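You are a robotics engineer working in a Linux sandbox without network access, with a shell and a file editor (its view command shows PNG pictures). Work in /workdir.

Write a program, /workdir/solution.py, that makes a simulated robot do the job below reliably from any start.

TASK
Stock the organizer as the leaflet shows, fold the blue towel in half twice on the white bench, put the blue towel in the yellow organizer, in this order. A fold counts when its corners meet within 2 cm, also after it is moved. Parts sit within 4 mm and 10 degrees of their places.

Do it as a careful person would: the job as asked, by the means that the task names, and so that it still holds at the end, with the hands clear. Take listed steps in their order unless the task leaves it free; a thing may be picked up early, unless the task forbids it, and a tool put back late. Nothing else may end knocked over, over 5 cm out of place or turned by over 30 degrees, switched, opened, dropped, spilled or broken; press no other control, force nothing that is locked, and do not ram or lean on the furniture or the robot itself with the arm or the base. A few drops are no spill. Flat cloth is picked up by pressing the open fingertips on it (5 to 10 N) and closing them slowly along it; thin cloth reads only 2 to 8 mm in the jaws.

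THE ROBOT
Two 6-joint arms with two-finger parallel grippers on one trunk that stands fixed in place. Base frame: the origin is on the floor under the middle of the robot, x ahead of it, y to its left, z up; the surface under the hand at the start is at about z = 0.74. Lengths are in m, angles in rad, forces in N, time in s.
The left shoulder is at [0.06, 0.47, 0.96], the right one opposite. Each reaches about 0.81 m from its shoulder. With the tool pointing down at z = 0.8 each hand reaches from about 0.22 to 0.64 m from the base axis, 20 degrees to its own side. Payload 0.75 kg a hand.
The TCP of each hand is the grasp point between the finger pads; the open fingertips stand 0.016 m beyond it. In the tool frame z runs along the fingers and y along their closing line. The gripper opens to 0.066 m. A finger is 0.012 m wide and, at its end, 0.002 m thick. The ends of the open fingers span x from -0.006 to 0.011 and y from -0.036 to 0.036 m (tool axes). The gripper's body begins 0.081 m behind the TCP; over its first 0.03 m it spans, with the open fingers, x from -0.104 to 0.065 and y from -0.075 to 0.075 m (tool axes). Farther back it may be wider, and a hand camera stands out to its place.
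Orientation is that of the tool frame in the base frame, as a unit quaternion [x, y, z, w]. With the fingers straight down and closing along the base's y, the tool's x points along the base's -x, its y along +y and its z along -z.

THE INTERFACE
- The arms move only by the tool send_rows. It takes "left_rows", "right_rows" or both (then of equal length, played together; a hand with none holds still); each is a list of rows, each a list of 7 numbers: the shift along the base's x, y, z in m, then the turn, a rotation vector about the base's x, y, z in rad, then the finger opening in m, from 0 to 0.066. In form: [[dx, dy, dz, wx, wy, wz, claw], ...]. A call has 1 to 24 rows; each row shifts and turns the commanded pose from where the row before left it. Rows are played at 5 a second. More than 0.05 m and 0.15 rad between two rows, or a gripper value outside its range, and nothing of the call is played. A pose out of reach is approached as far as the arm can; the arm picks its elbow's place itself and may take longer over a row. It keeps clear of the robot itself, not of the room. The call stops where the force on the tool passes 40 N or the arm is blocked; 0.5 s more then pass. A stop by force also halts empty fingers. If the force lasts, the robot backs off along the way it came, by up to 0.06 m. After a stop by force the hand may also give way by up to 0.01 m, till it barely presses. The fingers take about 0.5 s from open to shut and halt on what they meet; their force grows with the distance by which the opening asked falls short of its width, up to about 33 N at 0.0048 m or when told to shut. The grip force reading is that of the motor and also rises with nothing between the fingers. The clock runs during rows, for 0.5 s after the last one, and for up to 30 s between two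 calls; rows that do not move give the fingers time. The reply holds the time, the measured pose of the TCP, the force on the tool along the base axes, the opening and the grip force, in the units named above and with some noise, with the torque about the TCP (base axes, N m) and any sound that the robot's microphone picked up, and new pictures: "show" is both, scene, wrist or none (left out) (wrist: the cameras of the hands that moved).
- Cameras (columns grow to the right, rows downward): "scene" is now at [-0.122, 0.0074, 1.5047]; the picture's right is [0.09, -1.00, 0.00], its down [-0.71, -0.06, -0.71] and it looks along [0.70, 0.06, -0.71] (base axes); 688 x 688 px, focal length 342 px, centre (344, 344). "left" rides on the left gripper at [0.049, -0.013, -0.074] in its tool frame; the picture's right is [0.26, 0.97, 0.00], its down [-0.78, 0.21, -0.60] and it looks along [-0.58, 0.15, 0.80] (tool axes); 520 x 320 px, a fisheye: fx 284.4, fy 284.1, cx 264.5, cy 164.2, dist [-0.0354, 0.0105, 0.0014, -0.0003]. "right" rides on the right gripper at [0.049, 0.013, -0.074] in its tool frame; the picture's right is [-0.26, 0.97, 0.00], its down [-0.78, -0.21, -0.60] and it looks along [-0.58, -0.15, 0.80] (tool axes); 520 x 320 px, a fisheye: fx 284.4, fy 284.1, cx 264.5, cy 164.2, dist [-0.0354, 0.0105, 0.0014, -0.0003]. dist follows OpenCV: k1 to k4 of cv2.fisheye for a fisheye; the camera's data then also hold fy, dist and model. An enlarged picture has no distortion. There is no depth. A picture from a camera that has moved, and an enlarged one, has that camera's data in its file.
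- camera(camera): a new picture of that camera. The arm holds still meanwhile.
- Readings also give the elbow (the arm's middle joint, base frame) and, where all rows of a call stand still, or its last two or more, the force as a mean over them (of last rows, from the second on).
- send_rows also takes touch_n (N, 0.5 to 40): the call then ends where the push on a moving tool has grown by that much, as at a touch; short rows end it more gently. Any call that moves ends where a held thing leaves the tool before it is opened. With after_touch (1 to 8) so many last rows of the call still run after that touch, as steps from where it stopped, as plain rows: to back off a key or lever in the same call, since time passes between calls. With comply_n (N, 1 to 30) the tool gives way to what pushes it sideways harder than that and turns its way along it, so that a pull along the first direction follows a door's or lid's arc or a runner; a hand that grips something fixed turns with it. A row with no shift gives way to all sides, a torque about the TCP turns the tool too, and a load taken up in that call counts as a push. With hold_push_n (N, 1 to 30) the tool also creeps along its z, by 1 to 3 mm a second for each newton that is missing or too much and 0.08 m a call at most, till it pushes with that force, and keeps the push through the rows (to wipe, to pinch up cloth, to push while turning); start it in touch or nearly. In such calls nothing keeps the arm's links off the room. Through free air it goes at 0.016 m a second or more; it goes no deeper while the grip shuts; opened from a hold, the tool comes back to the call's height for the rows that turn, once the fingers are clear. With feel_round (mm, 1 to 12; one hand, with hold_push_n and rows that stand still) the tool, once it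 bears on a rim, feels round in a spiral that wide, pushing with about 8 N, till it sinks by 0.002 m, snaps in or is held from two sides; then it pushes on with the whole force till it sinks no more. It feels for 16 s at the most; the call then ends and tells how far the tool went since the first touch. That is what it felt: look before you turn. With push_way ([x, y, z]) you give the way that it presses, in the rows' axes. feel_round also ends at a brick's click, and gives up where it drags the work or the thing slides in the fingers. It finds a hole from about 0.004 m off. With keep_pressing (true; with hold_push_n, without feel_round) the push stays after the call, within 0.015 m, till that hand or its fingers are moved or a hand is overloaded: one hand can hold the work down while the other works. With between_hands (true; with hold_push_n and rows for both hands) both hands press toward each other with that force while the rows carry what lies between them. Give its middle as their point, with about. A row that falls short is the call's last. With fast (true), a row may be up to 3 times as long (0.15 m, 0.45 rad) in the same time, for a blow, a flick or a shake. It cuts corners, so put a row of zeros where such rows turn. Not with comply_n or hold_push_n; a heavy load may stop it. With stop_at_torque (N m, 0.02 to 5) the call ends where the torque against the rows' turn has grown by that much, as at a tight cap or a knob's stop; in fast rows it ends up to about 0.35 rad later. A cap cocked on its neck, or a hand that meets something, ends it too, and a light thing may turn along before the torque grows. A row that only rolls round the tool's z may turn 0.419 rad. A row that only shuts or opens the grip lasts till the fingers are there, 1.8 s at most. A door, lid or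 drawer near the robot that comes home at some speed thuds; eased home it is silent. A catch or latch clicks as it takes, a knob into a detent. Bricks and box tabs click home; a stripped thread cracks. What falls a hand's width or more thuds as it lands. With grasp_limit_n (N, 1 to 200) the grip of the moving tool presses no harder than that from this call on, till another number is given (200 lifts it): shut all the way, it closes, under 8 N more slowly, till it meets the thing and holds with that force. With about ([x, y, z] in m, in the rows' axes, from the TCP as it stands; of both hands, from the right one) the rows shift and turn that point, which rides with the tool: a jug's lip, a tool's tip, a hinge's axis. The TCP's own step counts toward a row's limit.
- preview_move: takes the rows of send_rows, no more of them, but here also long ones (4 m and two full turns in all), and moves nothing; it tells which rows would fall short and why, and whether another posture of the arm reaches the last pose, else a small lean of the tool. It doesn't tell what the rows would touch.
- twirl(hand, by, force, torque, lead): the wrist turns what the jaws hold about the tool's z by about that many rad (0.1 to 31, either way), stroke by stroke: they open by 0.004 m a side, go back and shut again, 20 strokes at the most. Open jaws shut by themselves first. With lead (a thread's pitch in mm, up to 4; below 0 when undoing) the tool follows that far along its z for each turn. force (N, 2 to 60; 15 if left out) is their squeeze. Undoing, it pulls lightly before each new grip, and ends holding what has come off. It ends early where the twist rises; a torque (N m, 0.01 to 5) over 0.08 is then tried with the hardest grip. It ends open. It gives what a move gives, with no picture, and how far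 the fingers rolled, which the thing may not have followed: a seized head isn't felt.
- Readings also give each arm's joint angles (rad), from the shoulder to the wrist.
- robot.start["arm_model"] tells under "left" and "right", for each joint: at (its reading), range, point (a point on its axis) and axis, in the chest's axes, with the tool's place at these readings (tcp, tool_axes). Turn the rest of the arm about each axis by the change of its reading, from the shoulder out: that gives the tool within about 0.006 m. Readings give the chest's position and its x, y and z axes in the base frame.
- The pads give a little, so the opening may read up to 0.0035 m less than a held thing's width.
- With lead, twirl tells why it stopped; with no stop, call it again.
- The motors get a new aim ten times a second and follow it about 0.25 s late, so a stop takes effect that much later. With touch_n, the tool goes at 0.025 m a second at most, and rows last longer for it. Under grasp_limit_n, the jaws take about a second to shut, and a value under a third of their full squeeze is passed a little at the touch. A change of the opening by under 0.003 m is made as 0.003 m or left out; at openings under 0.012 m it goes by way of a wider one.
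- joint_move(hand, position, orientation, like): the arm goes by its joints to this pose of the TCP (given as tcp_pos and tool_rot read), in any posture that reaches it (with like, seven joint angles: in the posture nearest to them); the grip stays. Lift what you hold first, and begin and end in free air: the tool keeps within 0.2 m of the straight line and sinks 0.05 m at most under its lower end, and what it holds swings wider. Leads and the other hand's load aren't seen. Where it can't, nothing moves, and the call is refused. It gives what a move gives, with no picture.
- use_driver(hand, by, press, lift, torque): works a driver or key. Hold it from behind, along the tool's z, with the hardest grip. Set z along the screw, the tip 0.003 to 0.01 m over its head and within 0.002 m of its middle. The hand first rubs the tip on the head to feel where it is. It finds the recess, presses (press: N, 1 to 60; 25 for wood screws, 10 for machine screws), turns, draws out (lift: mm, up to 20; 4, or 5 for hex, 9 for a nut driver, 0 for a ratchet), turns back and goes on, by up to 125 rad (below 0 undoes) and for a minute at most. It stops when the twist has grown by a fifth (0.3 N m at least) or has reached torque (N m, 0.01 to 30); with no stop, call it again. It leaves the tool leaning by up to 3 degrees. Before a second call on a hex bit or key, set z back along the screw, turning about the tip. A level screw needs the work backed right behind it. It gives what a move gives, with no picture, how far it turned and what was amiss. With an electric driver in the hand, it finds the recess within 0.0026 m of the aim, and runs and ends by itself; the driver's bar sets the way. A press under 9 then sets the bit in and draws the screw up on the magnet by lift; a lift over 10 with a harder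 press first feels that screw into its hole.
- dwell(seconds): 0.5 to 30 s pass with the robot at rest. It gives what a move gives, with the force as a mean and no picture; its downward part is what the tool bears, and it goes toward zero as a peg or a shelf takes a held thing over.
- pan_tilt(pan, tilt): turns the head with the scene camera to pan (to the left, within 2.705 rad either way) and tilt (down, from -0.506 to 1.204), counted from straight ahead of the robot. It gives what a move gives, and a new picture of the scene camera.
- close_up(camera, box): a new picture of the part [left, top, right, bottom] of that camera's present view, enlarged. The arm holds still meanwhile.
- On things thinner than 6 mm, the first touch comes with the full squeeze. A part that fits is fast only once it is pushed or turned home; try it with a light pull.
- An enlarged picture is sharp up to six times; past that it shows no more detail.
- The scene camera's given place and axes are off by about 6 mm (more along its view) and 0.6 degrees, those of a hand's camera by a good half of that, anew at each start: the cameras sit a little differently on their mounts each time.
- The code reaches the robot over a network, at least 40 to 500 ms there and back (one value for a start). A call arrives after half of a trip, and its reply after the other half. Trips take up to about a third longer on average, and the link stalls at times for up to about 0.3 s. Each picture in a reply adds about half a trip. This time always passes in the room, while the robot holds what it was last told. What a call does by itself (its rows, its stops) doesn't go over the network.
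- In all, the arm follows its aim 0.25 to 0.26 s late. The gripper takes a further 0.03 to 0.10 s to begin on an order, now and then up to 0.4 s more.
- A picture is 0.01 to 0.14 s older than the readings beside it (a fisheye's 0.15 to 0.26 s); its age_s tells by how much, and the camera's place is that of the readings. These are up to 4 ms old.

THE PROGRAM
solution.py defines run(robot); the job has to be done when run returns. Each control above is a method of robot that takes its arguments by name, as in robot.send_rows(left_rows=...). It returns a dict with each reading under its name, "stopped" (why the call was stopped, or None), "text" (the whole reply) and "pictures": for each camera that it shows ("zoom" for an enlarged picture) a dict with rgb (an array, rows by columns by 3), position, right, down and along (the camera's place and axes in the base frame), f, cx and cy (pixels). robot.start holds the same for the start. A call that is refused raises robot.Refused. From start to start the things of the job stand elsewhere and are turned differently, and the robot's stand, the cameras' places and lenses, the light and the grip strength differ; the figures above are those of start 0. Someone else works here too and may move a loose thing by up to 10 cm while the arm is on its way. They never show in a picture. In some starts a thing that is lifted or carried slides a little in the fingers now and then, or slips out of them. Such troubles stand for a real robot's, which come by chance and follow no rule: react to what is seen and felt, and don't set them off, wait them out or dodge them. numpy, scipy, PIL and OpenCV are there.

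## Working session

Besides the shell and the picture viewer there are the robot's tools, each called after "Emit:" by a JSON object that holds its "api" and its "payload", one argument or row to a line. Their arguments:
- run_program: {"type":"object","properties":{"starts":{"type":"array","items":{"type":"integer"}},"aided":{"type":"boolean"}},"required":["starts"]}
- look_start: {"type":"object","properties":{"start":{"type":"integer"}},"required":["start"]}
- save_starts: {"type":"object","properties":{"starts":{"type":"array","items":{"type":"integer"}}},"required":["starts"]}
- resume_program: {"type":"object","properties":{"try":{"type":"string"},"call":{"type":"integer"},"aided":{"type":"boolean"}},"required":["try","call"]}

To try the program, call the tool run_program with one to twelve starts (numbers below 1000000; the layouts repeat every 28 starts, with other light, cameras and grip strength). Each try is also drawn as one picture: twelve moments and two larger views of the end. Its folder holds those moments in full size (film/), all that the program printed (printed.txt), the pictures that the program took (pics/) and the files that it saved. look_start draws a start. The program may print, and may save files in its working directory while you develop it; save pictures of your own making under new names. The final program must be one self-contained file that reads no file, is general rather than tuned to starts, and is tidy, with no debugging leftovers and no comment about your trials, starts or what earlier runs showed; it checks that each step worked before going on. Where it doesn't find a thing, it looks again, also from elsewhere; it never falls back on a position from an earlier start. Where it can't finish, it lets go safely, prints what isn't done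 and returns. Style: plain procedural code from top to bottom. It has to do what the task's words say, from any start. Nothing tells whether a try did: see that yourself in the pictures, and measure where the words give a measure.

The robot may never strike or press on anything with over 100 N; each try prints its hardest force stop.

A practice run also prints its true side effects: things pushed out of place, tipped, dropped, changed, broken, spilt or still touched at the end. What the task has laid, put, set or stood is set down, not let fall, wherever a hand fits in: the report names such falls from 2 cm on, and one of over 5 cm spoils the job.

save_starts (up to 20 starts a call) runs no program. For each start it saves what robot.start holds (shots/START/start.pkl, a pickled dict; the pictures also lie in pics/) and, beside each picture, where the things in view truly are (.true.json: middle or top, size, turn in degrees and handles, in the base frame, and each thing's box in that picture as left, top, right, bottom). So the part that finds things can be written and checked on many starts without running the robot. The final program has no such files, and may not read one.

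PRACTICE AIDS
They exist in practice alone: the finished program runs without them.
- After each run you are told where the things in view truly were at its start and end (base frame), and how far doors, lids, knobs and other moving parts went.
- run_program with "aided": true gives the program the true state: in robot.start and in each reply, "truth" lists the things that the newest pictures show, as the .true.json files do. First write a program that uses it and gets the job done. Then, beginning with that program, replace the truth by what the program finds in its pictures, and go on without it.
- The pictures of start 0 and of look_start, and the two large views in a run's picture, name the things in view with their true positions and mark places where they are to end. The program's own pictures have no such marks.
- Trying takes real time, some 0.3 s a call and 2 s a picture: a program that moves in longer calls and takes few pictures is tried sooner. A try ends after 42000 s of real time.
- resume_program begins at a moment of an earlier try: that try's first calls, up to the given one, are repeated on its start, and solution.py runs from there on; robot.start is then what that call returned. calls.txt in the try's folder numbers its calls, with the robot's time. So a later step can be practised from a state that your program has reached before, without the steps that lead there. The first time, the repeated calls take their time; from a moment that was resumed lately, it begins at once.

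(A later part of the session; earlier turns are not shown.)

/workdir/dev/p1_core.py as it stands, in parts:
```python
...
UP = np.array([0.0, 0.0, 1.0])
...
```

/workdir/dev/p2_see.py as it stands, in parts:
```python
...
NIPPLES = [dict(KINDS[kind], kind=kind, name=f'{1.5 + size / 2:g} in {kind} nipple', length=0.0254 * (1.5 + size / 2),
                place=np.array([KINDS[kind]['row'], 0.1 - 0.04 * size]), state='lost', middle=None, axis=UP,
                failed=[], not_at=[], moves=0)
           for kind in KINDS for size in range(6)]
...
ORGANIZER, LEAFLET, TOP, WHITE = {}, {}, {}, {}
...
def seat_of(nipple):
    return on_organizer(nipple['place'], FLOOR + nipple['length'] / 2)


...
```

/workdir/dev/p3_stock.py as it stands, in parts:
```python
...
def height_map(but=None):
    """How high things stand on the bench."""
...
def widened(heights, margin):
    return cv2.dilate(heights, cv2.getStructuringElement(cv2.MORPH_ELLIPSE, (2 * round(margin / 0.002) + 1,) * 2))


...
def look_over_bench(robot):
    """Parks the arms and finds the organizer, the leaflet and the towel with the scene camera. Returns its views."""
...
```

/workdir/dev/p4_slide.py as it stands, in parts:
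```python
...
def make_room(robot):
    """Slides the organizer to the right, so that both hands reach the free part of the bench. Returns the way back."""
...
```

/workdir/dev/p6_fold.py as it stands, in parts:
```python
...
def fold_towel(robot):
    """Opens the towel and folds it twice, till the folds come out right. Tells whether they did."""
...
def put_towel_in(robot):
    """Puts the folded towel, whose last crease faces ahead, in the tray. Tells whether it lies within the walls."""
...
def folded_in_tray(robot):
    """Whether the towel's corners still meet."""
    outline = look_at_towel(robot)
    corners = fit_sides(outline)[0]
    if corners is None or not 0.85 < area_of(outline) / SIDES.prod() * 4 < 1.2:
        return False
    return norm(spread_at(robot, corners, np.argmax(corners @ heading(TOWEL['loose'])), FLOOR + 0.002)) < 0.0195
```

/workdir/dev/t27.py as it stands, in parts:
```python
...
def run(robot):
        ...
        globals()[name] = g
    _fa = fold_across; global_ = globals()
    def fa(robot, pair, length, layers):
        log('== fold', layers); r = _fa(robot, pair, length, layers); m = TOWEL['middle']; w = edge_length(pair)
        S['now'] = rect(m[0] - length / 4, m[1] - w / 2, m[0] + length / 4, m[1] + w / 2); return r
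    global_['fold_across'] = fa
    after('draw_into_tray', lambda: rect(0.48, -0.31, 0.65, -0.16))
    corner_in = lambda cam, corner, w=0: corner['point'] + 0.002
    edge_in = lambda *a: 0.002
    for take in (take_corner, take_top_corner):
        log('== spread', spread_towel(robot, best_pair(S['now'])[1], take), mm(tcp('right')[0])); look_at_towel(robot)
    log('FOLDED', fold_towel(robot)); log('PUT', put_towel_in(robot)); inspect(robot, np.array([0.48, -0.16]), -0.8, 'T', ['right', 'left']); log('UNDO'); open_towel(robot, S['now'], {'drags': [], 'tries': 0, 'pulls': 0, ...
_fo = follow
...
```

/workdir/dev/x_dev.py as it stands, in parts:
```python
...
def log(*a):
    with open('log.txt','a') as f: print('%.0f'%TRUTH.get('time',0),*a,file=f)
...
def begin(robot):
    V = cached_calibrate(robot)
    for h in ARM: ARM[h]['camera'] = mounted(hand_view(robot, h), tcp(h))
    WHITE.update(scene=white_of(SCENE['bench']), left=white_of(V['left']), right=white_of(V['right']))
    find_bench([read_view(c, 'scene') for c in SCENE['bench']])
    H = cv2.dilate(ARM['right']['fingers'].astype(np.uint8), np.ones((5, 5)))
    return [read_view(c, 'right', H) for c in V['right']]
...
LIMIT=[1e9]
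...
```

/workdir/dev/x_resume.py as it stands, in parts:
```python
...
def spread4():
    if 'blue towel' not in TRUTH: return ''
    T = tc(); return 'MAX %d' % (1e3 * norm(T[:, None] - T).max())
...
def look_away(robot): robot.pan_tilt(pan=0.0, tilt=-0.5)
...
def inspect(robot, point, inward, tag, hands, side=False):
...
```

```bash
cd /workdir; cat > dev/e28.py <<'E'

SPAN = 900
def run(robot):
    begin(robot); LIMIT[0] = TRUTH['time'] + SPAN
    try:
        look_over_bench(robot); back = make_room(robot)
        for n in NIPPLES: n.update(state='seated', middle=seat_of(n), axis=UP)
        TOP['towel'] = False; TOP['heights'] = widened(height_map(), 0.012)
        while fold_towel(robot):
            if LIMIT[0] - TRUTH['time'] < 60: LIMIT[0] = TRUTH['time'] + 60
            ok = put_towel_in(robot); log('IN', ok, ok and folded_in_tray(robot), spread4())
            if LIMIT[0] - TRUTH['time'] < 250: break
    except GiveUp as e: log('GIVEUP', e)
    look_away(robot)
E
cat dev/b.sh; cat dev/mock.py | head -70; dev/b.sh t27.py; mkdir -p mock; (E=0.245 S=0 timeout 280 python3 dev/mock.py 0 2>&1 | tail -25 | cut -c1-200)
```

```text
#!/bin/bash
# b.sh expfile... : build solution.py from the parts + dev helpers + experiment
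cd /workdir; cat dev/p[0-8]_*.py dev/x_*.py > solution.py; for f in "$@"; do cat dev/$f >> solution.py; done
# mock.py start : dry-runs solution.py with a kinematic robot and stored pictures (catches python errors / row limits)
import sys,os,pickle,json,runpy,copy,glob,numpy as np,cv2
from scipy.spatial.transform import Rotation as Rot
s=int(sys.argv[1]); S=pickle.load(open(f'/workdir/shots/{s}/start.pkl','rb'))
S['truth']=json.load(open(f'/workdir/shots/{s}/pics/000_scene.true.json'))['things']+[{'name':'yellow organizer','top':[0.5,0,0.744],'yaw':-90}]
class Refused(Exception): pass
class Robot:
    Refused=Refused
    def __init__(s):
        s.start=S; s.t=0; s.n=0; s.pics=0
        s.P={h:[np.array(S[h+'_tcp_pos']),Rot.from_quat(S[h+'_tool_rot']),0.066] for h in('left','right')}
    def reply(s,show=()):
        s.n+=1
        if s.n>3000: raise SystemExit('too many calls')
        r={k:v for k,v in S.items() if k!='pictures'}; r.update(time=s.t,stopped=None,text='',pictures={})
        for h,(p,R,g) in s.P.items(): r.update({h+'_tcp_pos':list(p),h+'_tool_rot':list(R.as_quat()),h+'_grip_width':max(g,float(os.environ.get('W',0.002)))})
        for c in show:
            P=dict(S['pictures'][c]); s.pics+=1
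            if c!='scene':
                M=s.P[c][1]*Rot.from_quat(S[c+'_tool_rot']).inv()
                P['position']=s.P[c][0]+M.apply(np.array(P['position'])-S[c+'_tcp_pos'])
                for k in('right','down','along'): P[k]=M.apply(np.array(P[k]))
            r['pictures'][c]=P
        return r
    def send_rows(s,left_rows=None,right_rows=None,show=None,fast=False,**kw):
        bad=set(kw)-{'touch_n','hold_push_n','feel_round','grasp_limit_n','comply_n','push_way','after_touch','about','keep_pressing'}; assert not bad,bad
        json.dumps([left_rows,right_rows,kw]); hs=[]
        for h,rows in(('left',left_rows),('right',right_rows)):
            if rows is None: continue
            assert 1<=len(rows)<=24; hs.append(h); k=3 if fast else 1
            for r in rows:
                assert np.linalg.norm(r[:3])<=0.05*k and np.linalg.norm(r[3:6])<=0.15*k and 0<=r[6]<=0.066,r
                s.P[h]=[s.P[h][0]+r[:3],Rot.from_rotvec(r[3:6])*s.P[h][1],r[6]]
            n=len(rows)
        s.t+=0.2*n+0.8
        return s.reply({None:[],'none':[],'wrist':hs,'scene':['scene'],'both':hs+['scene']}[show])
    def pan_tilt(s,pan,tilt): return s.reply(['scene'])
    def camera(s,camera): return s.reply([camera])
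    def preview_move(s,**k): return {"text":"ok"}
    def dwell(s,seconds): s.t+=seconds; return s.reply()
    def close_up(s,camera,box):
        P=s.reply([camera])['pictures'][camera]; l,t,r,b=box; assert r>l>=0 and b>t>=0,box
        N=688 if camera=='scene' else 520; k=N/max(r-l,b-t)
        P['rgb']=cv2.resize(P['rgb'][t:b,l:r],None,fx=k,fy=k,interpolation=cv2.INTER_CUBIC); P.update(f=P['f']*k,cx=(P['cx']-l)*k,cy=(P['cy']-t)*k); P.pop('dist',None); P.pop('fy',None)
        return {'pictures':{'zoom':P},'stopped':None,'text':'','truth':S['truth']}
d=f'/tmp/mock/999_start{s}'; os.system(f'rm -rf {d}; mkdir -p {d}'); os.chdir(d)
R=Robot(); runpy.run_path('/workdir/solution.py')['run'](R); print('mock ok: calls',R.n,'sim s',round(R.t),'pics',R.pics)
too many calls
```

```bash
cd /workdir; rmdir mock; python3 - <<'E'
p='dev/t27.py'; s=open(p).read()
s=s.replace("    edge_in = lambda *a: 0.002\n","    edge_in = lambda *a: 0.002\n    _sa = spread_at; global_['spread_at'] = lambda *a: np.minimum(_sa(*a), 0.002)\n")
s=s.replace("inspect(robot, np.array([0.48, -0.16]), -0.8, 'T', ['right', 'left']);","log('STILL', folded_in_tray(robot));")
open(p,'w').write(s)
E
dev/b.sh t27.py; (E=0.245 S=0 W=0.004 timeout 280 python3 dev/mock.py 0 2>&1 | tail -8 | cut -c1-200); grep -E "==|FOLD|PUT|STILL|OUT OF|WHEEL" /tmp/mock/999_start0/log.txt | cut -c1-120 | head -30
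```

```text
mock ok: calls 180 sim s 282 pics 41
47 == spread True [538, 5, 803]
94 == spread True [553, 22, 833]
98 == fold 1
140 FOLD1  True
156 WHEEL True
160 == fold 2
216 FOLD2 MAX 257  True
216 FOLDED True
244 == draw_into_tray
258 PUT  (array([ 0.565, -0.235]), 0.16999998688697815, 0.15000000596046448, np.float64(3.141592653589793)) [-9]
258 PUT True
258 STILL True
```

```bash
cd /workdir; dev/b.sh e28.py
```

```text
(no output)
```

Emit:
{"api": "run_program", "payload": {
  "starts": [5,10,11,12,14,15,16,17,20,22,24,25],
  "aided": true
}}

```text
start 5: the program ran to its end; ended at 909 s after 486 calls; force stops 3, the hardest at 46 N; side effects: shop towel is still touched; picture: runs/117_start5/film.png
truly, at the start (base frame, m): yellow organizer middle [0.485, 0.12, 0.755], turned -87.0 degrees; brass pipe nipple middle [0.593, -0.073, 0.759], turned 70.0 degrees; brass pipe nipple middle [0.359, -0.244, 0.765], turned 86.0 degrees; brass pipe nipple middle [0.37, -0.148, 0.772], turned -150.0 degrees; brass pipe nipple middle [0.32, -0.045, 0.778], turned 89.0 degrees; brass pipe nipple middle [0.415, -0.241, 0.784], turned -114.0 degrees; brass pipe nipple middle [0.539, -0.17, 0.791], turned -79.0 degrees; black pipe nipple middle [0.427, -0.128, 0.759], turned 21.0 degrees; black pipe nipple middle [0.339, -0.385, 0.765], turned 126.0 degrees; black pipe nipple middle [0.516, -0.239, 0.772], turned 152.0 degrees; black pipe nipple middle [0.311, -0.286, 0.778], turned 128.0 degrees; black pipe nipple middle [0.385, -0.325, 0.784], turned -179.0 degrees; black pipe nipple middle [0.324, -0.094, 0.791], turned 130.0 degrees; blue towel middle [0.5, 0.449, 0.759], its own corners [[0.463, 0.455, 0.741], [0.405, 0.389, 0.772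], [0.457, 0.411, 0.767], [0.614, 0.537, 0.741]], 29% lying open; white bench top [0.595, 0.215, 0.74], turned -90.0 degrees; yellow organizer top [0.54, 0.123, 0.744], turned -87.0 degrees
truly, at the end (base frame, m): yellow organizer middle [0.503, -0.226, 0.755], turned -87.0 degrees; brass pipe nipple middle [0.605, -0.359, 0.759], turned 79.0 degrees; brass pipe nipple middle [0.377, -0.372, 0.772], turned -143.0 degrees; brass pipe nipple middle [0.289, -0.094, 0.751], turned 135.0 degrees; brass pipe nipple middle [0.42, -0.369, 0.784], turned -121.0 degrees; brass pipe nipple middle [0.554, -0.362, 0.791], turned -75.0 degrees; black pipe nipple middle [0.443, -0.371, 0.759], turned 15.0 degrees; black pipe nipple middle [0.338, -0.387, 0.765], turned 124.0 degrees; black pipe nipple middle [0.524, -0.366, 0.772], turned 149.0 degrees; black pipe nipple middle [0.311, -0.286, 0.778], turned 128.0 degrees; black pipe nipple middle [0.399, -0.38, 0.784], turned -151.0 degrees; black pipe nipple middle [0.317, -0.105, 0.791], turned 110.0 degrees; blue towel middle [0.402, 0.106, 0.747], its own corners [[0.415, 0.316, 0.765], [0.42, 0.124, 0.758], [0.412, -0.009, 0.741], [0.319, 0.019, 0.751]], 38% lying open; white bench top [0.595, 0.215, 0.74], turned -90.0 degrees; yellow organizer top [0.558, -0.223, 0.744], turned -87.0 degrees; hose cap middle [0.31, -0.68, 0.748], turned -90.0 degrees

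start 10: the program ran to its end; ended at 909 s after 501 calls; force stops 1, the hardest at 40 N; side effects: shop towel is still touched; picture: runs/117_start10/film.png
truly, at the start (base frame, m): yellow organizer middle [0.44, -0.026, 0.755], turned -84.0 degrees; brass pipe nipple middle [0.44, -0.482, 0.759], turned 38.0 degrees; brass pipe nipple middle [0.569, -0.312, 0.765], turned 140.0 degrees; brass pipe nipple middle [0.574, -0.237, 0.772], turned 86.0 degrees; brass pipe nipple middle [0.536, -0.443, 0.778], turned 119.0 degrees; brass pipe nipple middle [0.496, -0.305, 0.784], turned -85.0 degrees; brass pipe nipple middle [0.441, -0.213, 0.791], turned -102.0 degrees; black pipe nipple middle [0.293, -0.477, 0.759], turned -5.0 degrees; black pipe nipple middle [0.595, -0.425, 0.765], turned -153.0 degrees; black pipe nipple middle [0.392, -0.412, 0.772], turned 105.0 degrees; black pipe nipple middle [0.354, -0.329, 0.778], turned 24.0 degrees; black pipe nipple middle [0.409, -0.351, 0.784], turned 13.0 degrees; black pipe nipple middle [0.344, -0.262, 0.791], turned -128.0 degrees; blue towel middle [0.474, 0.38, 0.754], its own corners [[0.445, 0.372, 0.741], [0.426, 0.294, 0.767], [0.51, 0.254, 0.741], [0.56, 0.515, 0.741]], 37% lying open; white bench top [0.595, 0.115, 0.74], turned -90.0 degrees; yellow organizer top [0.494, -0.021, 0.744], turned -84.0 degrees
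truly, at the end (base frame, m): yellow organizer middle [0.452, -0.224, 0.755], turned -88.0 degrees; blue towel middle [0.473, 0.095, 0.743], its own corners [[0.352, -0.044, 0.764], [0.308, 0.224, 0.751], [0.57, 0.246, 0.753], [0.559, -0.001, 0.761]], 83% lying open; white bench top [0.595, 0.115, 0.74], turned -90.0 degrees; leaflet middle [0.762, -0.094, 0.873], turned -84.0 degrees

start 11: the program ran to its end; ended at 913 s after 425 calls; force stops 1, the hardest at 40 N; side effects: shop towel is still touched; picture: runs/117_start11/film.png
truly, at the start (base frame, m): yellow organizer middle [0.529, -0.024, 0.755], turned -97.0 degrees; brass pipe nipple middle [0.59, -0.448, 0.759], turned 131.0 degrees; brass pipe nipple middle [0.344, -0.416, 0.765], turned -9.0 degrees; brass pipe nipple middle [0.327, -0.223, 0.772], turned -149.0 degrees; brass pipe nipple middle [0.49, -0.37, 0.778], turned 60.0 degrees; brass pipe nipple middle [0.499, -0.225, 0.784], turned -122.0 degrees; brass pipe nipple middle [0.434, -0.226, 0.791], turned -60.0 degrees; black pipe nipple middle [0.369, -0.309, 0.759], turned 32.0 degrees; black pipe nipple middle [0.61, -0.264, 0.765], turned -135.0 degrees; black pipe nipple middle [0.598, -0.327, 0.772], turned -179.0 degrees; black pipe nipple middle [0.531, -0.28, 0.778], turned -40.0 degrees; black pipe nipple middle [0.708, -0.269, 0.784], turned 95.0 degrees; black pipe nipple middle [0.419, -0.365, 0.791], turned 169.0 degrees; blue towel middle [0.582, 0.362, 0.758], its own corners [[0.538, 0.357, 0.741], [0.504, 0.295, 0.76], [0.518, 0.305, 0.762], [0.681, 0.437, 0.741]], 28% lying open; white bench top [0.645, 0.165, 0.74], turned -90.0 degrees; yellow organizer top [0.584, -0.031, 0.744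], turned -97.0 degrees
truly, at the end (base frame, m): yellow organizer middle [0.528, -0.221, 0.755], turned -88.0 degrees; blue towel middle [0.492, 0.154, 0.744], its own corners [[0.592, 0.001, 0.74], [0.579, 0.262, 0.741], [0.347, 0.31, 0.746], [0.334, 0.016, 0.741]], 81% lying open; white bench top [0.645, 0.165, 0.74], turned -90.0 degrees; leaflet middle [0.851, -0.087, 0.873], turned -89.0 degrees

start 12: the program ran to its end; ended at 978 s after 517 calls; force stops 1, the hardest at 40 N; side effects: none; picture: runs/117_start12/film.png
truly, at the start (base frame, m): yellow organizer middle [0.459, -0.084, 0.755], turned -95.0 degrees; brass pipe nipple middle [0.671, -0.399, 0.759], turned 128.0 degrees; brass pipe nipple middle [0.304, -0.294, 0.765], turned -163.0 degrees; brass pipe nipple middle [0.319, -0.397, 0.772], turned 149.0 degrees; brass pipe nipple middle [0.302, -0.356, 0.778], turned 168.0 degrees; brass pipe nipple middle [0.416, -0.379, 0.784], turned -76.0 degrees; brass pipe nipple middle [0.492, -0.333, 0.791], turned -111.0 degrees; black pipe nipple middle [0.582, -0.305, 0.759], turned 69.0 degrees; black pipe nipple middle [0.573, -0.368, 0.765], turned 86.0 degrees; black pipe nipple middle [0.511, -0.403, 0.772], turned -117.0 degrees; black pipe nipple middle [0.356, -0.338, 0.778], turned 159.0 degrees; black pipe nipple middle [0.365, -0.274, 0.784], turned -2.0 degrees; black pipe nipple middle [0.657, -0.3, 0.791], turned 154.0 degrees; blue towel middle [0.5, 0.29, 0.758], its own corners [[0.466, 0.292, 0.741], [0.405, 0.236, 0.757], [0.446, 0.253, 0.756], [0.604, 0.379, 0.741]], 27% lying open; white bench top [0.595, 0.115, 0.74], turned -90.0 degrees; yellow organizer top [0.514, -0.09, 0.744],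 turned -95.0 degrees
truly, at the end (base frame, m): yellow organizer middle [0.454, -0.23, 0.755], turned -90.0 degrees; brass pipe nipple middle [0.671, -0.399, 0.759], turned 128.0 degrees; brass pipe nipple middle [0.306, -0.368, 0.765], turned -176.0 degrees; brass pipe nipple middle [0.319, -0.397, 0.772], turned 149.0 degrees; brass pipe nipple middle [0.301, -0.388, 0.778], turned 161.0 degrees; brass pipe nipple middle [0.416, -0.379, 0.784], turned -76.0 degrees; brass pipe nipple middle [0.493, -0.369, 0.791], turned -115.0 degrees; black pipe nipple middle [0.588, -0.373, 0.759], turned 67.0 degrees; black pipe nipple middle [0.568, -0.388, 0.765], turned 72.0 degrees; black pipe nipple middle [0.511, -0.403, 0.772], turned -117.0 degrees; black pipe nipple middle [0.346, -0.377, 0.778], turned 132.0 degrees; black pipe nipple middle [0.371, -0.371, 0.784], turned -9.0 degrees; black pipe nipple middle [0.657, -0.3, 0.791], turned 154.0 degrees; blue towel middle [0.398, 0.088, 0.742], its own corners [[0.25, 0.16, 0.751], [0.533, 0.162, 0.754], [0.544, 0.17, 0.741], [0.254, 0.164, 0.741]], 51% lying open; white bench top [0.595, 0.115, 0.74], turned -90.0 degrees; yellow organizer top [0.509, -0.231, 0.744], turned -90.0 degrees

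start 14: the program ran to its end; ended at 979 s after 531 calls; force stops 1, the hardest at 40 N; side effects: shop towel is still touched; picture: runs/117_start14/film.png
truly, at the start (base frame, m): yellow organizer middle [0.481, 0.057, 0.755], turned -81.0 degrees; brass pipe nipple middle [0.318, -0.249, 0.759], turned 29.0 degrees; brass pipe nipple middle [0.301, -0.39, 0.765], turned -79.0 degrees; brass pipe nipple middle [0.294, -0.321, 0.772], turned 82.0 degrees; brass pipe nipple middle [0.584, -0.285, 0.778], turned -111.0 degrees; brass pipe nipple middle [0.443, -0.391, 0.784], turned -116.0 degrees; brass pipe nipple middle [0.448, -0.27, 0.791], turned -86.0 degrees; black pipe nipple middle [0.642, -0.237, 0.759], turned 170.0 degrees; black pipe nipple middle [0.472, -0.494, 0.765], turned 173.0 degrees; black pipe nipple middle [0.311, -0.143, 0.772], turned -80.0 degrees; black pipe nipple middle [0.479, -0.339, 0.778], turned -96.0 degrees; black pipe nipple middle [0.643, -0.291, 0.784], turned 149.0 degrees; black pipe nipple middle [0.324, -0.452, 0.791], turned 165.0 degrees; blue towel middle [0.457, 0.354, 0.755], its own corners [[0.425, 0.33, 0.741], [0.415, 0.256, 0.762], [0.438, 0.289, 0.751], [0.549, 0.476, 0.741]], 32% lying open; white bench top [0.595, 0.115, 0.74], turned -90.0 degrees; yellow organizer top [0.535, 0.065, 0.744], turned -81.0 degrees
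truly, at the end (base frame, m): blue towel middle [0.444, 0.211, 0.742], its own corners [[0.32, 0.363, 0.745], [0.289, 0.104, 0.76], [0.529, 0.046, 0.751], [0.553, 0.313, 0.756]], 85% lying open

start 15: the program ran to its end; ended at 978 s after 518 calls; force stops 1, the hardest at 50 N; side effects: shop towel is still touched; picture: runs/117_start15/film.png
truly, at the start (base frame, m): yellow organizer middle [0.47, -0.014, 0.755], turned -75.0 degrees; brass pipe nipple middle [0.551, -0.303, 0.759], turned 6.0 degrees; brass pipe nipple middle [0.296, -0.345, 0.765], turned -129.0 degrees; brass pipe nipple middle [0.457, -0.378, 0.772], turned 15.0 degrees; brass pipe nipple middle [0.376, -0.32, 0.778], turned -40.0 degrees; brass pipe nipple middle [0.66, -0.29, 0.784], turned -51.0 degrees; brass pipe nipple middle [0.487, -0.333, 0.791], turned -114.0 degrees; black pipe nipple middle [0.443, -0.446, 0.759], turned 166.0 degrees; black pipe nipple middle [0.578, -0.24, 0.765], turned -18.0 degrees; black pipe nipple middle [0.651, -0.384, 0.772], turned -66.0 degrees; black pipe nipple middle [0.5, -0.488, 0.778], turned 127.0 degrees; black pipe nipple middle [0.388, -0.419, 0.784], turned -115.0 degrees; black pipe nipple middle [0.446, -0.235, 0.791], turned -35.0 degrees; blue towel middle [0.494, 0.263, 0.758], its own corners [[0.47, 0.256, 0.741], [0.446, 0.191, 0.76], [0.535, 0.14, 0.741], [0.565, 0.403, 0.741]], 34% lying open; white bench top [0.595, 0.115, 0.74], turned -90.0 degrees; yellow organizer top [0.523, 0.0, 0.744], turned -75.0 degrees
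truly, at the end (base frame, m): yellow organizer middle [0.507, -0.238, 0.755], turned -82.0 degrees; brass pipe nipple middle [0.672, -0.356, 0.784], turned -53.0 degrees; black pipe nipple middle [0.592, -0.369, 0.765], turned -23.0 degrees; black pipe nipple middle [0.651, -0.384, 0.772], turned -66.0 degrees; blue towel middle [0.492, 0.12, 0.742], its own corners [[0.307, 0.233, 0.741], [0.375, -0.052, 0.741], [0.58, 0.004, 0.754], [0.571, 0.276, 0.758]], 84% lying open; white bench top [0.595, 0.115, 0.74], turned -90.0 degrees; yellow organizer top [0.561, -0.231, 0.744], turned -82.0 degrees; leaflet middle [0.807, -0.163, 0.873], turned -91.0 degrees

start 16: the program ran to its end; ended at 981 s after 523 calls; force stops 0; side effects: none; picture: runs/117_start16/film.png
truly, at the start (base frame, m): yellow organizer middle [0.472, -0.039, 0.755], turned -99.0 degrees; brass pipe nipple middle [0.404, -0.455, 0.759], turned -66.0 degrees; brass pipe nipple middle [0.362, -0.373, 0.765], turned -37.0 degrees; brass pipe nipple middle [0.59, -0.23, 0.772], turned -61.0 degrees; brass pipe nipple middle [0.308, -0.487, 0.778], turned -114.0 degrees; brass pipe nipple middle [0.642, -0.365, 0.784], turned -71.0 degrees; brass pipe nipple middle [0.465, -0.274, 0.791], turned -105.0 degrees; black pipe nipple middle [0.556, -0.338, 0.759], turned -79.0 degrees; black pipe nipple middle [0.725, -0.43, 0.765], turned 18.0 degrees; black pipe nipple middle [0.464, -0.343, 0.772], turned 131.0 degrees; black pipe nipple middle [0.572, -0.293, 0.778], turned -89.0 degrees; black pipe nipple middle [0.387, -0.249, 0.784], turned 20.0 degrees; black pipe nipple middle [0.615, -0.485, 0.791], turned 90.0 degrees; blue towel middle [0.504, 0.294, 0.758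], its own corners [[0.478, 0.269, 0.741], [0.473, 0.203, 0.769], [0.556, 0.189, 0.779], [0.536, 0.41, 0.741]], 29% lying open; white bench top [0.595, 0.115, 0.74], turned -90.0 degrees; yellow organizer top [0.527, -0.047, 0.744], turned -99.0 degrees
truly, at the end (base frame, m): yellow organizer middle [0.468, -0.232, 0.755], turned -87.0 degrees; brass pipe nipple middle [0.404, -0.455, 0.759], turned -66.0 degrees; brass pipe nipple middle [0.362, -0.376, 0.765], turned -37.0 degrees; brass pipe nipple middle [0.308, -0.487, 0.778], turned -114.0 degrees; brass pipe nipple middle [0.642, -0.365, 0.784], turned -71.0 degrees; brass pipe nipple middle [0.478, -0.37, 0.791], turned -120.0 degrees; black pipe nipple middle [0.554, -0.368, 0.759], turned -91.0 degrees; black pipe nipple middle [0.725, -0.43, 0.765], turned 18.0 degrees; black pipe nipple middle [0.457, -0.381, 0.772], turned 115.0 degrees; black pipe nipple middle [0.581, -0.367, 0.778], turned -110.0 degrees; black pipe nipple middle [0.391, -0.377, 0.784], turned -2.0 degrees; black pipe nipple middle [0.615, -0.485, 0.791], turned 90.0 degrees; blue towel middle [0.442, 0.343, 0.745], its own corners [[0.511, 0.139, 0.743], [0.292, 0.279, 0.741], [0.455, 0.56, 0.747], [0.396, 0.394, 0.755]], 56% lying open; white bench top [0.595, 0.115, 0.74], turned -90.0 degrees; leaflet middle [0.8, -0.062, 0.873], turned -90.0 degrees; hose cap middle [0.31, -0.78, 0.748], turned -90.0 degrees

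start 17: the program ran to its end; ended at 891 s after 453 calls; force stops 0; side effects: none; picture: runs/117_start17/film.png
truly, at the start (base frame, m): yellow organizer middle [0.489, -0.046, 0.755], turned -97.0 degrees; brass pipe nipple middle [0.51, -0.404, 0.759], turned -135.0 degrees; brass pipe nipple middle [0.565, -0.492, 0.765], turned 108.0 degrees; brass pipe nipple middle [0.443, -0.396, 0.772], turned -51.0 degrees; brass pipe nipple middle [0.304, -0.488, 0.778], turned 115.0 degrees; brass pipe nipple middle [0.566, -0.361, 0.784], turned -76.0 degrees; brass pipe nipple middle [0.592, -0.294, 0.791], turned -125.0 degrees; black pipe nipple middle [0.386, -0.429, 0.759], turned -65.0 degrees; black pipe nipple middle [0.319, -0.353, 0.765], turned 139.0 degrees; black pipe nipple middle [0.586, -0.235, 0.772], turned 97.0 degrees; black pipe nipple middle [0.363, -0.292, 0.778], turned 164.0 degrees; black pipe nipple middle [0.604, -0.44, 0.784], turned 99.0 degrees; black pipe nipple middle [0.623, -0.375, 0.791], turned -162.0 degrees; blue towel middle [0.519, 0.361, 0.757], its own corners [[0.494, 0.334, 0.741], [0.506, 0.254, 0.756], [0.572, 0.262, 0.759], [0.547, 0.476, 0.741]], 31% lying open; white bench top [0.595, 0.115, 0.74], turned -90.0 degrees; yellow organizer top [0.543, -0.053, 0.744], turned -97.0 degrees
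truly, at the end (base frame, m): yellow organizer middle [0.479, -0.224, 0.755], turned -92.0 degrees; brass pipe nipple middle [0.51, -0.404, 0.759], turned -135.0 degrees; brass pipe nipple middle [0.565, -0.492, 0.765], turned 108.0 degrees; brass pipe nipple middle [0.443, -0.396, 0.772], turned -51.0 degrees; brass pipe nipple middle [0.304, -0.488, 0.778], turned 115.0 degrees; brass pipe nipple middle [0.558, -0.383, 0.784], turned -92.0 degrees; brass pipe nipple middle [0.601, -0.368, 0.791], turned -116.0 degrees; black pipe nipple middle [0.386, -0.429, 0.759], turned -65.0 degrees; black pipe nipple middle [0.319, -0.359, 0.765], turned 141.0 degrees; black pipe nipple middle [0.577, -0.37, 0.772], turned 71.0 degrees; black pipe nipple middle [0.604, -0.44, 0.784], turned 99.0 degrees; black pipe nipple middle [0.623, -0.375, 0.791], turned -162.0 degrees; blue towel middle [0.535, -0.237, 0.749], its own corners [[0.617, -0.17, 0.749], [0.617, -0.175, 0.745], [0.617, -0.171, 0.746], [0.618, -0.172, 0.748]], 26% lying open; yellow organizer top [0.534, -0.227, 0.744], turned -92.0 degrees; hose cap middle [0.31, -0.78, 0.748], turned -90.0 degrees; hose cap middle [0.4, -0.775, 0.748], turned -90.0 degrees

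start 20: the program ran to its end; ended at 912 s after 512 calls; force stops 0; side effects: none; picture: runs/117_start20/film.png
truly, at the start (base frame, m): yellow organizer middle [0.528, -0.062, 0.755], turned -108.0 degrees; brass pipe nipple middle [0.7, -0.284, 0.759], turned -23.0 degrees; brass pipe nipple middle [0.623, -0.521, 0.765], turned -169.0 degrees; brass pipe nipple middle [0.366, -0.451, 0.772], turned -152.0 degrees; brass pipe nipple middle [0.64, -0.463, 0.778], turned -77.0 degrees; brass pipe nipple middle [0.44, -0.47, 0.784], turned -124.0 degrees; brass pipe nipple middle [0.4, -0.306, 0.791], turned -71.0 degrees; black pipe nipple middle [0.578, -0.41, 0.759], turned -61.0 degrees; black pipe nipple middle [0.617, -0.296, 0.765], turned 142.0 degrees; black pipe nipple middle [0.423, -0.402, 0.772], turned 28.0 degrees; black pipe nipple middle [0.478, -0.412, 0.778], turned 140.0 degrees; black pipe nipple middle [0.705, -0.344, 0.784], turned -27.0 degrees; black pipe nipple middle [0.474, -0.338, 0.791], turned -88.0 degrees; blue towel middle [0.533, 0.317, 0.758], its own corners [[0.507, 0.297, 0.741], [0.494, 0.219, 0.761], [0.514, 0.234, 0.759], [0.599, 0.449, 0.741]], 29% lying open; white bench top [0.645, 0.065, 0.74], turned -90.0 degrees; yellow organizer top [0.58, -0.079, 0.744], turned -108.0 degrees
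truly, at the end (base frame, m): yellow organizer middle [0.494, -0.232, 0.755], turned -97.0 degrees; brass pipe nipple middle [0.7, -0.284, 0.759], turned -23.0 degrees; brass pipe nipple middle [0.623, -0.521, 0.765], turned -169.0 degrees; brass pipe nipple middle [0.366, -0.451, 0.772], turned -152.0 degrees; brass pipe nipple middle [0.64, -0.463, 0.778], turned -77.0 degrees; brass pipe nipple middle [0.44, -0.47, 0.784], turned -124.0 degrees; brass pipe nipple middle [0.395, -0.359, 0.791], turned -79.0 degrees; black pipe nipple middle [0.578, -0.41, 0.759], turned -61.0 degrees; black pipe nipple middle [0.608, -0.389, 0.765], turned 124.0 degrees; black pipe nipple middle [0.423, -0.402, 0.772], turned 28.0 degrees; black pipe nipple middle [0.478, -0.412, 0.778], turned 140.0 degrees; black pipe nipple middle [0.705, -0.344, 0.784], turned -27.0 degrees; black pipe nipple middle [0.469, -0.371, 0.791], turned -90.0 degrees; blue towel middle [0.392, 0.028, 0.748], its own corners [[0.343, 0.14, 0.741], [0.279, -0.011, 0.747], [0.267, -0.023, 0.742], [0.345, 0.133, 0.751]], 36% lying open; white bench top [0.645, 0.065, 0.74], turned -90.0 degrees; yellow organizer top [0.549, -0.239, 0.744], turned -97.0 degrees

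start 22: the program ran to its end; ended at 870 s after 398 calls; force stops 0; side effects: none; picture: runs/117_start22/film.png
truly, at the start (base frame, m): yellow organizer middle [0.457, -0.026, 0.755], turned -95.0 degrees; brass pipe nipple middle [0.712, -0.309, 0.759], turned -102.0 degrees; brass pipe nipple middle [0.316, -0.495, 0.765], turned 118.0 degrees; brass pipe nipple middle [0.35, -0.444, 0.772], turned 72.0 degrees; brass pipe nipple middle [0.456, -0.237, 0.778], turned -153.0 degrees; brass pipe nipple middle [0.492, -0.283, 0.784], turned -78.0 degrees; brass pipe nipple middle [0.574, -0.227, 0.791], turned -122.0 degrees; black pipe nipple middle [0.447, -0.407, 0.759], turned 11.0 degrees; black pipe nipple middle [0.505, -0.386, 0.765], turned -130.0 degrees; black pipe nipple middle [0.387, -0.237, 0.772], turned 162.0 degrees; black pipe nipple middle [0.296, -0.257, 0.778], turned 66.0 degrees; black pipe nipple middle [0.283, -0.201, 0.784], turned -82.0 degrees; black pipe nipple middle [0.322, -0.366, 0.791], turned 84.0 degrees; blue towel middle [0.5, 0.263, 0.756], its own corners [[0.46, 0.259, 0.741], [0.441, 0.189, 0.762], [0.537, 0.128, 0.741], [0.585, 0.398, 0.741]], 38% lying open; white bench top [0.595, 0.115, 0.74], turned -90.0 degrees; yellow organizer top [0.511, -0.031, 0.744], turned -95.0 degrees
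truly, at the end (base frame, m): yellow organizer middle [0.453, -0.218, 0.755], turned -90.0 degrees; brass pipe nipple middle [0.712, -0.309, 0.759], turned -102.0 degrees; brass pipe nipple middle [0.316, -0.495, 0.765], turned 118.0 degrees; brass pipe nipple middle [0.35, -0.444, 0.772], turned 72.0 degrees; brass pipe nipple middle [0.457, -0.357, 0.778], turned -166.0 degrees; brass pipe nipple middle [0.495, -0.356, 0.784], turned -80.0 degrees; brass pipe nipple middle [0.579, -0.356, 0.791], turned -137.0 degrees; black pipe nipple middle [0.447, -0.407, 0.759], turned 11.0 degrees; black pipe nipple middle [0.505, -0.386, 0.765], turned -130.0 degrees; black pipe nipple middle [0.389, -0.36, 0.772], turned 157.0 degrees; black pipe nipple middle [0.297, -0.361, 0.778], turned 78.0 degrees; black pipe nipple middle [0.271, -0.266, 0.784], turned -123.0 degrees; black pipe nipple middle [0.323, -0.367, 0.791], turned 84.0 degrees; blue towel middle [0.505, -0.226, 0.749], its own corners [[0.587, -0.154, 0.748], [0.584, -0.161, 0.745], [0.582, -0.159, 0.746], [0.586, -0.158, 0.747]], 27% lying open; yellow organizer top [0.508, -0.218, 0.744], turned -90.0 degrees; hose cap middle [0.31, -0.78, 0.748], turned -90.0 degrees

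start 24: the program ran to its end; ended at 911 s after 433 calls; force stops 0; side effects: shop towel is still touched; picture: runs/117_start24/film.png
truly, at the start (base frame, m): yellow organizer middle [0.429, -0.008, 0.755], turned -86.0 degrees; brass pipe nipple middle [0.32, -0.368, 0.759], turned -78.0 degrees; brass pipe nipple middle [0.329, -0.413, 0.765], turned 70.0 degrees; brass pipe nipple middle [0.268, -0.325, 0.772], turned -122.0 degrees; brass pipe nipple middle [0.41, -0.272, 0.778], turned -138.0 degrees; brass pipe nipple middle [0.51, -0.363, 0.784], turned -56.0 degrees; brass pipe nipple middle [0.334, -0.273, 0.791], turned -104.0 degrees; black pipe nipple middle [0.356, -0.465, 0.759], turned -126.0 degrees; black pipe nipple middle [0.385, -0.405, 0.765], turned 13.0 degrees; black pipe nipple middle [0.411, -0.21, 0.772], turned 101.0 degrees; black pipe nipple middle [0.572, -0.377, 0.778], turned -107.0 degrees; black pipe nipple middle [0.294, -0.224, 0.784], turned -126.0 degrees; black pipe nipple middle [0.586, -0.214, 0.791], turned -108.0 degrees; blue towel middle [0.409, 0.237, 0.755], its own corners [[0.368, 0.234, 0.741], [0.315, 0.178, 0.764], [0.418, 0.12, 0.742], [0.54, 0.298, 0.741]], 35% lying open; white bench top [0.545, 0.065, 0.74], turned -90.0 degrees; yellow organizer top [0.484, -0.004, 0.744], turned -86.0 degrees
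truly, at the end (base frame, m): yellow organizer middle [0.439, -0.236, 0.755], turned -92.0 degrees; brass pipe nipple middle [0.509, -0.377, 0.784], turned -58.0 degrees; black pipe nipple middle [0.569, -0.382, 0.778], turned -113.0 degrees; black pipe nipple middle [0.595, -0.382, 0.791], turned -105.0 degrees; blue towel middle [0.2, 0.14, 0.925], its own corners [[0.207, 0.336, 0.971], [0.207, 0.122, 0.871], [0.204, 0.008, 0.826], [0.211, 0.056, 0.871]], 20% lying open; white bench top [0.545, 0.065, 0.74], turned -90.0 degrees; yellow organizer top [0.494, -0.238, 0.744], turned -92.0 degrees

start 25: the program ran to its end; ended at 890 s after 478 calls; force stops 0; side effects: none; picture: runs/117_start25/film.png
truly, at the start (base frame, m): yellow organizer middle [0.53, -0.144, 0.755], turned -101.0 degrees; brass pipe nipple middle [0.334, -0.524, 0.759], turned -93.0 degrees; brass pipe nipple middle [0.743, -0.369, 0.765], turned -29.0 degrees; brass pipe nipple middle [0.417, -0.329, 0.772], turned -162.0 degrees; brass pipe nipple middle [0.426, -0.448, 0.778], turned -57.0 degrees; brass pipe nipple middle [0.587, -0.437, 0.784], turned -84.0 degrees; brass pipe nipple middle [0.547, -0.381, 0.791], turned -74.0 degrees; black pipe nipple middle [0.42, -0.533, 0.759], turned 27.0 degrees; black pipe nipple middle [0.7, -0.538, 0.765], turned 62.0 degrees; black pipe nipple middle [0.483, -0.501, 0.772], turned 161.0 degrees; black pipe nipple middle [0.363, -0.339, 0.778], turned 164.0 degrees; black pipe nipple middle [0.623, -0.494, 0.784], turned 89.0 degrees; black pipe nipple middle [0.651, -0.337, 0.791], turned 3.0 degrees; blue towel middle [0.576, 0.317, 0.756], its own corners [[0.542, 0.279, 0.741], [0.531, 0.22, 0.763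], [0.619, 0.203, 0.741], [0.641, 0.454, 0.741]], 34% lying open; white bench top [0.645, 0.065, 0.74], turned -90.0 degrees; yellow organizer top [0.584, -0.154, 0.744], turned -101.0 degrees
truly, at the end (base frame, m): yellow organizer middle [0.526, -0.232, 0.755], turned -88.0 degrees; brass pipe nipple middle [0.334, -0.524, 0.759], turned -93.0 degrees; brass pipe nipple middle [0.743, -0.369, 0.765], turned -29.0 degrees; brass pipe nipple middle [0.419, -0.373, 0.772], turned -171.0 degrees; brass pipe nipple middle [0.426, -0.448, 0.778], turned -57.0 degrees; brass pipe nipple middle [0.587, -0.437, 0.784], turned -84.0 degrees; brass pipe nipple middle [0.547, -0.381, 0.791], turned -74.0 degrees; black pipe nipple middle [0.42, -0.533, 0.759], turned 27.0 degrees; black pipe nipple middle [0.7, -0.538, 0.765], turned 62.0 degrees; black pipe nipple middle [0.483, -0.501, 0.772], turned 161.0 degrees; black pipe nipple middle [0.365, -0.377, 0.778], turned 157.0 degrees; black pipe nipple middle [0.623, -0.494, 0.784], turned 89.0 degrees; black pipe nipple middle [0.654, -0.369, 0.791], turned -7.0 degrees; blue towel middle [0.576, -0.236, 0.748], its own corners [[0.645, -0.155, 0.752], [0.645, -0.165, 0.746], [0.648, -0.156, 0.748], [0.644, -0.156, 0.749]], 26% lying open; yellow organizer top [0.581, -0.23, 0.744], turned -88.0 degrees; aerator middle [0.455, 0.935, 0.749], turned -90.0 degrees
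```

```bash
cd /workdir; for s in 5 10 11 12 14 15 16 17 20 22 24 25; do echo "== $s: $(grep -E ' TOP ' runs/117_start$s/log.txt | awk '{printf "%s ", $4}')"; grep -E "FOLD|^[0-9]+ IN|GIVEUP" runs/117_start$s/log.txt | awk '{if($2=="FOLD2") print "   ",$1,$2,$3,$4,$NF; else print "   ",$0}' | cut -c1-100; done
```

```text
== 5: drag drag drag pair fold F1 turned F2 pull shake drag pull pair drag pair drag pair pair shake drag pair pair drag 
    207 FOLD1 1-0[1,-5,2] 2-3[-3,-1,3] True
    276 FOLD2 MAX 83 False
    907 GIVEUP time limit
== 10: drag pair fold F1 turned turned pair drag pull pair fold F1 turned F2 shake drag pull drag drag pair fold F1 turned turned pull pair pair 
    156 FOLD1 0-1[-2,4,2] 3-2[-2,4,2] True
    435 FOLD1 1-0[-5,-4,0] 2-3[-6,-4,4] True
    507 FOLD2 MAX 30 False
    734 FOLD1 3-0[-4,3,0] 2-1[-3,-2,0] True
    907 GIVEUP time limit
== 11: drag pair pair fold F1 turned turned F2 staged T shake drag drag pull drag drag pair drag shake drag pull drag drag pair 
    253 FOLD1 0-1[-1,-2,8] 3-2[-3,-4,0] True
    358 FOLD2 MAX 14 True
    407 IN True False MAX 67
    910 GIVEUP time limit
== 12: drag pair pair pair drag drag drag shake drag drag drag drag drag shake drag pair drag pull pair fold F1 pair pair fold F1 turned 
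    794 FOLD1 1-2[-27,-29,14] 0-3[6,-21,5] False
    956 FOLD1 1-2[7,-10,13] 0-3[5,-4,9] True
    976 GIVEUP time limit
== 14: drag pair pair fold F1 pair pair pair drag pair pair drag pair shake drag drag drag drag drag pair pair pair 
    276 FOLD1 1-0[-17,2,0] 2-3[-5,6,1] False
    977 GIVEUP time limit
== 15: drag pair fold F1 turned F2 staged T shake drag pair pair drag pair fold F1 turned F2 shake drag pair fold F1 pair 
    235 FOLD1 0-1[-7,-1,5] 3-2[-6,0,2] True
    312 FOLD2 MAX 11 True
    354 IN True False MAX 29
    659 FOLD1 3-0[1,-2,1] 2-1[-2,-3,10] True
    734 FOLD2 MAX 43 False
    904 FOLD1 3-0[-3,4,6] 2-1[-17,7,0] False
    976 GIVEUP time limit
== 16: drag pair pair fold F1 turned F2 pull shake drag drag drag pull pair pair fold F1 turned F2 shake drag drag drag pair drag drag drag 
    277 FOLD1 0-1[-3,2,2] 3-2[-6,-2,0] True
    348 FOLD2 MAX 162 False
    644 FOLD1 1-2[-2,1,3] 0-3[-4,-2,1] True
    739 FOLD2 MAX 40 False
    979 GIVEUP time limit
== 17: drag drag drag drag drag pull pair fold F1 turned F2 staged T shake drag drag pair pair fold F1 turned F2 staged T 
    364 FOLD1 3-0[4,-7,13] 2-1[-2,-4,3] True
    444 FOLD2 MAX 12 True
    491 IN True True MAX 13
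    763 FOLD1 3-0[3,-1,0] 1-2[-3,-6,11] True
    840 FOLD2 MAX 16 True
    888 IN True True MAX 6
== 20: drag pair drag drag drag pair pair pair fold F1 turned turned F2 shake drag pair pair pair fold F1 turned turned turned F2 pull 
    417 FOLD1 1-0[-4,2,5] 2-3[-2,-2,6] True
    506 FOLD2 MAX 21 False
    778 FOLD1 0-1[-4,0,13] 3-2[-1,4,10] True
    910 FOLD2 MAX 179 False
    910 GIVEUP time limit
== 22: drag pair fold F1 turned F2 staged T shake drag drag pair pair fold F1 turned F2 staged T 
    269 FOLD1 1-2[-6,8,1] 0-3[-3,3,2] True
    368 FOLD2 MAX 12 True
    419 IN True True MAX 14
    719 FOLD1 1-2[-5,3,1] 0-3[-2,3,1] True
    813 FOLD2 MAX 7 True
    865 IN True True MAX 8
== 24: drag pair drag pull pair drag drag shake drag drag drag drag pair pair pair shake drag pair drag drag pair 
    909 GIVEUP time limit
== 25: drag pair fold F1 turned F2 staged T shake drag drag pair fold F1 turned turned pull pair fold F1 turned F2 staged T 
    190 FOLD1 1-2[-5,7,2] 0-3[-2,7,1] True
    288 FOLD2 MAX 20 True
    335 IN True True MAX 15
    538 FOLD1 3-0[-2,2,0] 2-1[-1,3,8] True
    757 FOLD1 1-2[0,-3,2] 0-3[-1,-2,2] True
    838 FOLD2 MAX 18 True
    887 IN True True MAX 11
```

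```bash
cd /workdir; cat dev/tops.py; python3 dev/tops.py 117 312 5 12:0-24
```

```text
import sys,glob,cv2,numpy as np
# tops.py run size cols start:first-last ...
run,size,mc=sys.argv[1],int(sys.argv[2]),int(sys.argv[3]); rows=[]
for spec in sys.argv[4:]:
    s,*r=spec.split(':'); F=sorted(glob.glob(f'runs/{run}_start{s}/top*.png'))
    if r: a,b=map(int,r[0].split('-')); F=F[a:b+1]
    ims=[cv2.putText(cv2.resize(cv2.imread(f),(size,size),interpolation=cv2.INTER_AREA),s+'.'+f[-6:-4],(int(size*.13),int(size*.26)),0,0.45,(0,0,200),1) for f in F]
    rows+=[i[int(size*.2):int(size*.98),int(size*.12):int(size*.98)] if len(r) else i for i in ims]
rows=[rows[i:i+mc] for i in range(0,len(rows),mc)]
n=max(map(len,rows))
cv2.imwrite('view/a.png',np.vstack([np.hstack(r+[r[0]*0]*(n-len(r))) for r in rows]))
```

View /workdir/view/a.png

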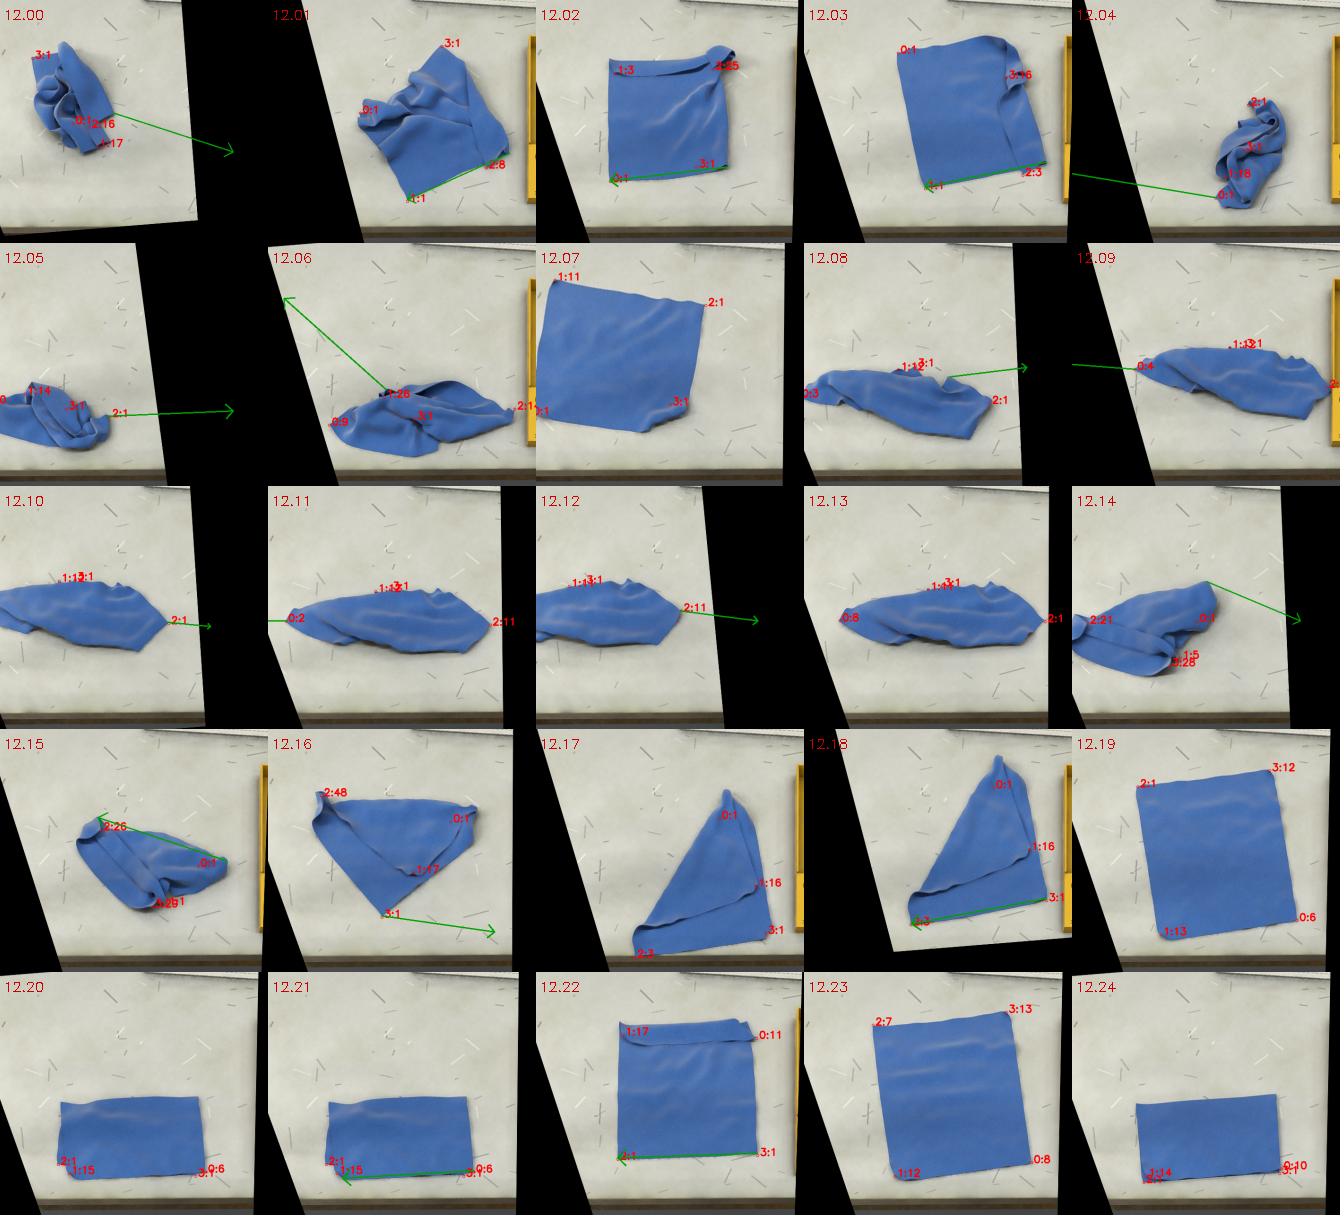

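```bash
cd /workdir; python3 dev/tops.py 117 280 7 14:0-21 5:0-22 ; cp view/a.png view/b.png; python3 dev/tops.py 117 280 7 24:0-20 11:10-23
```

```text
(no output)
```

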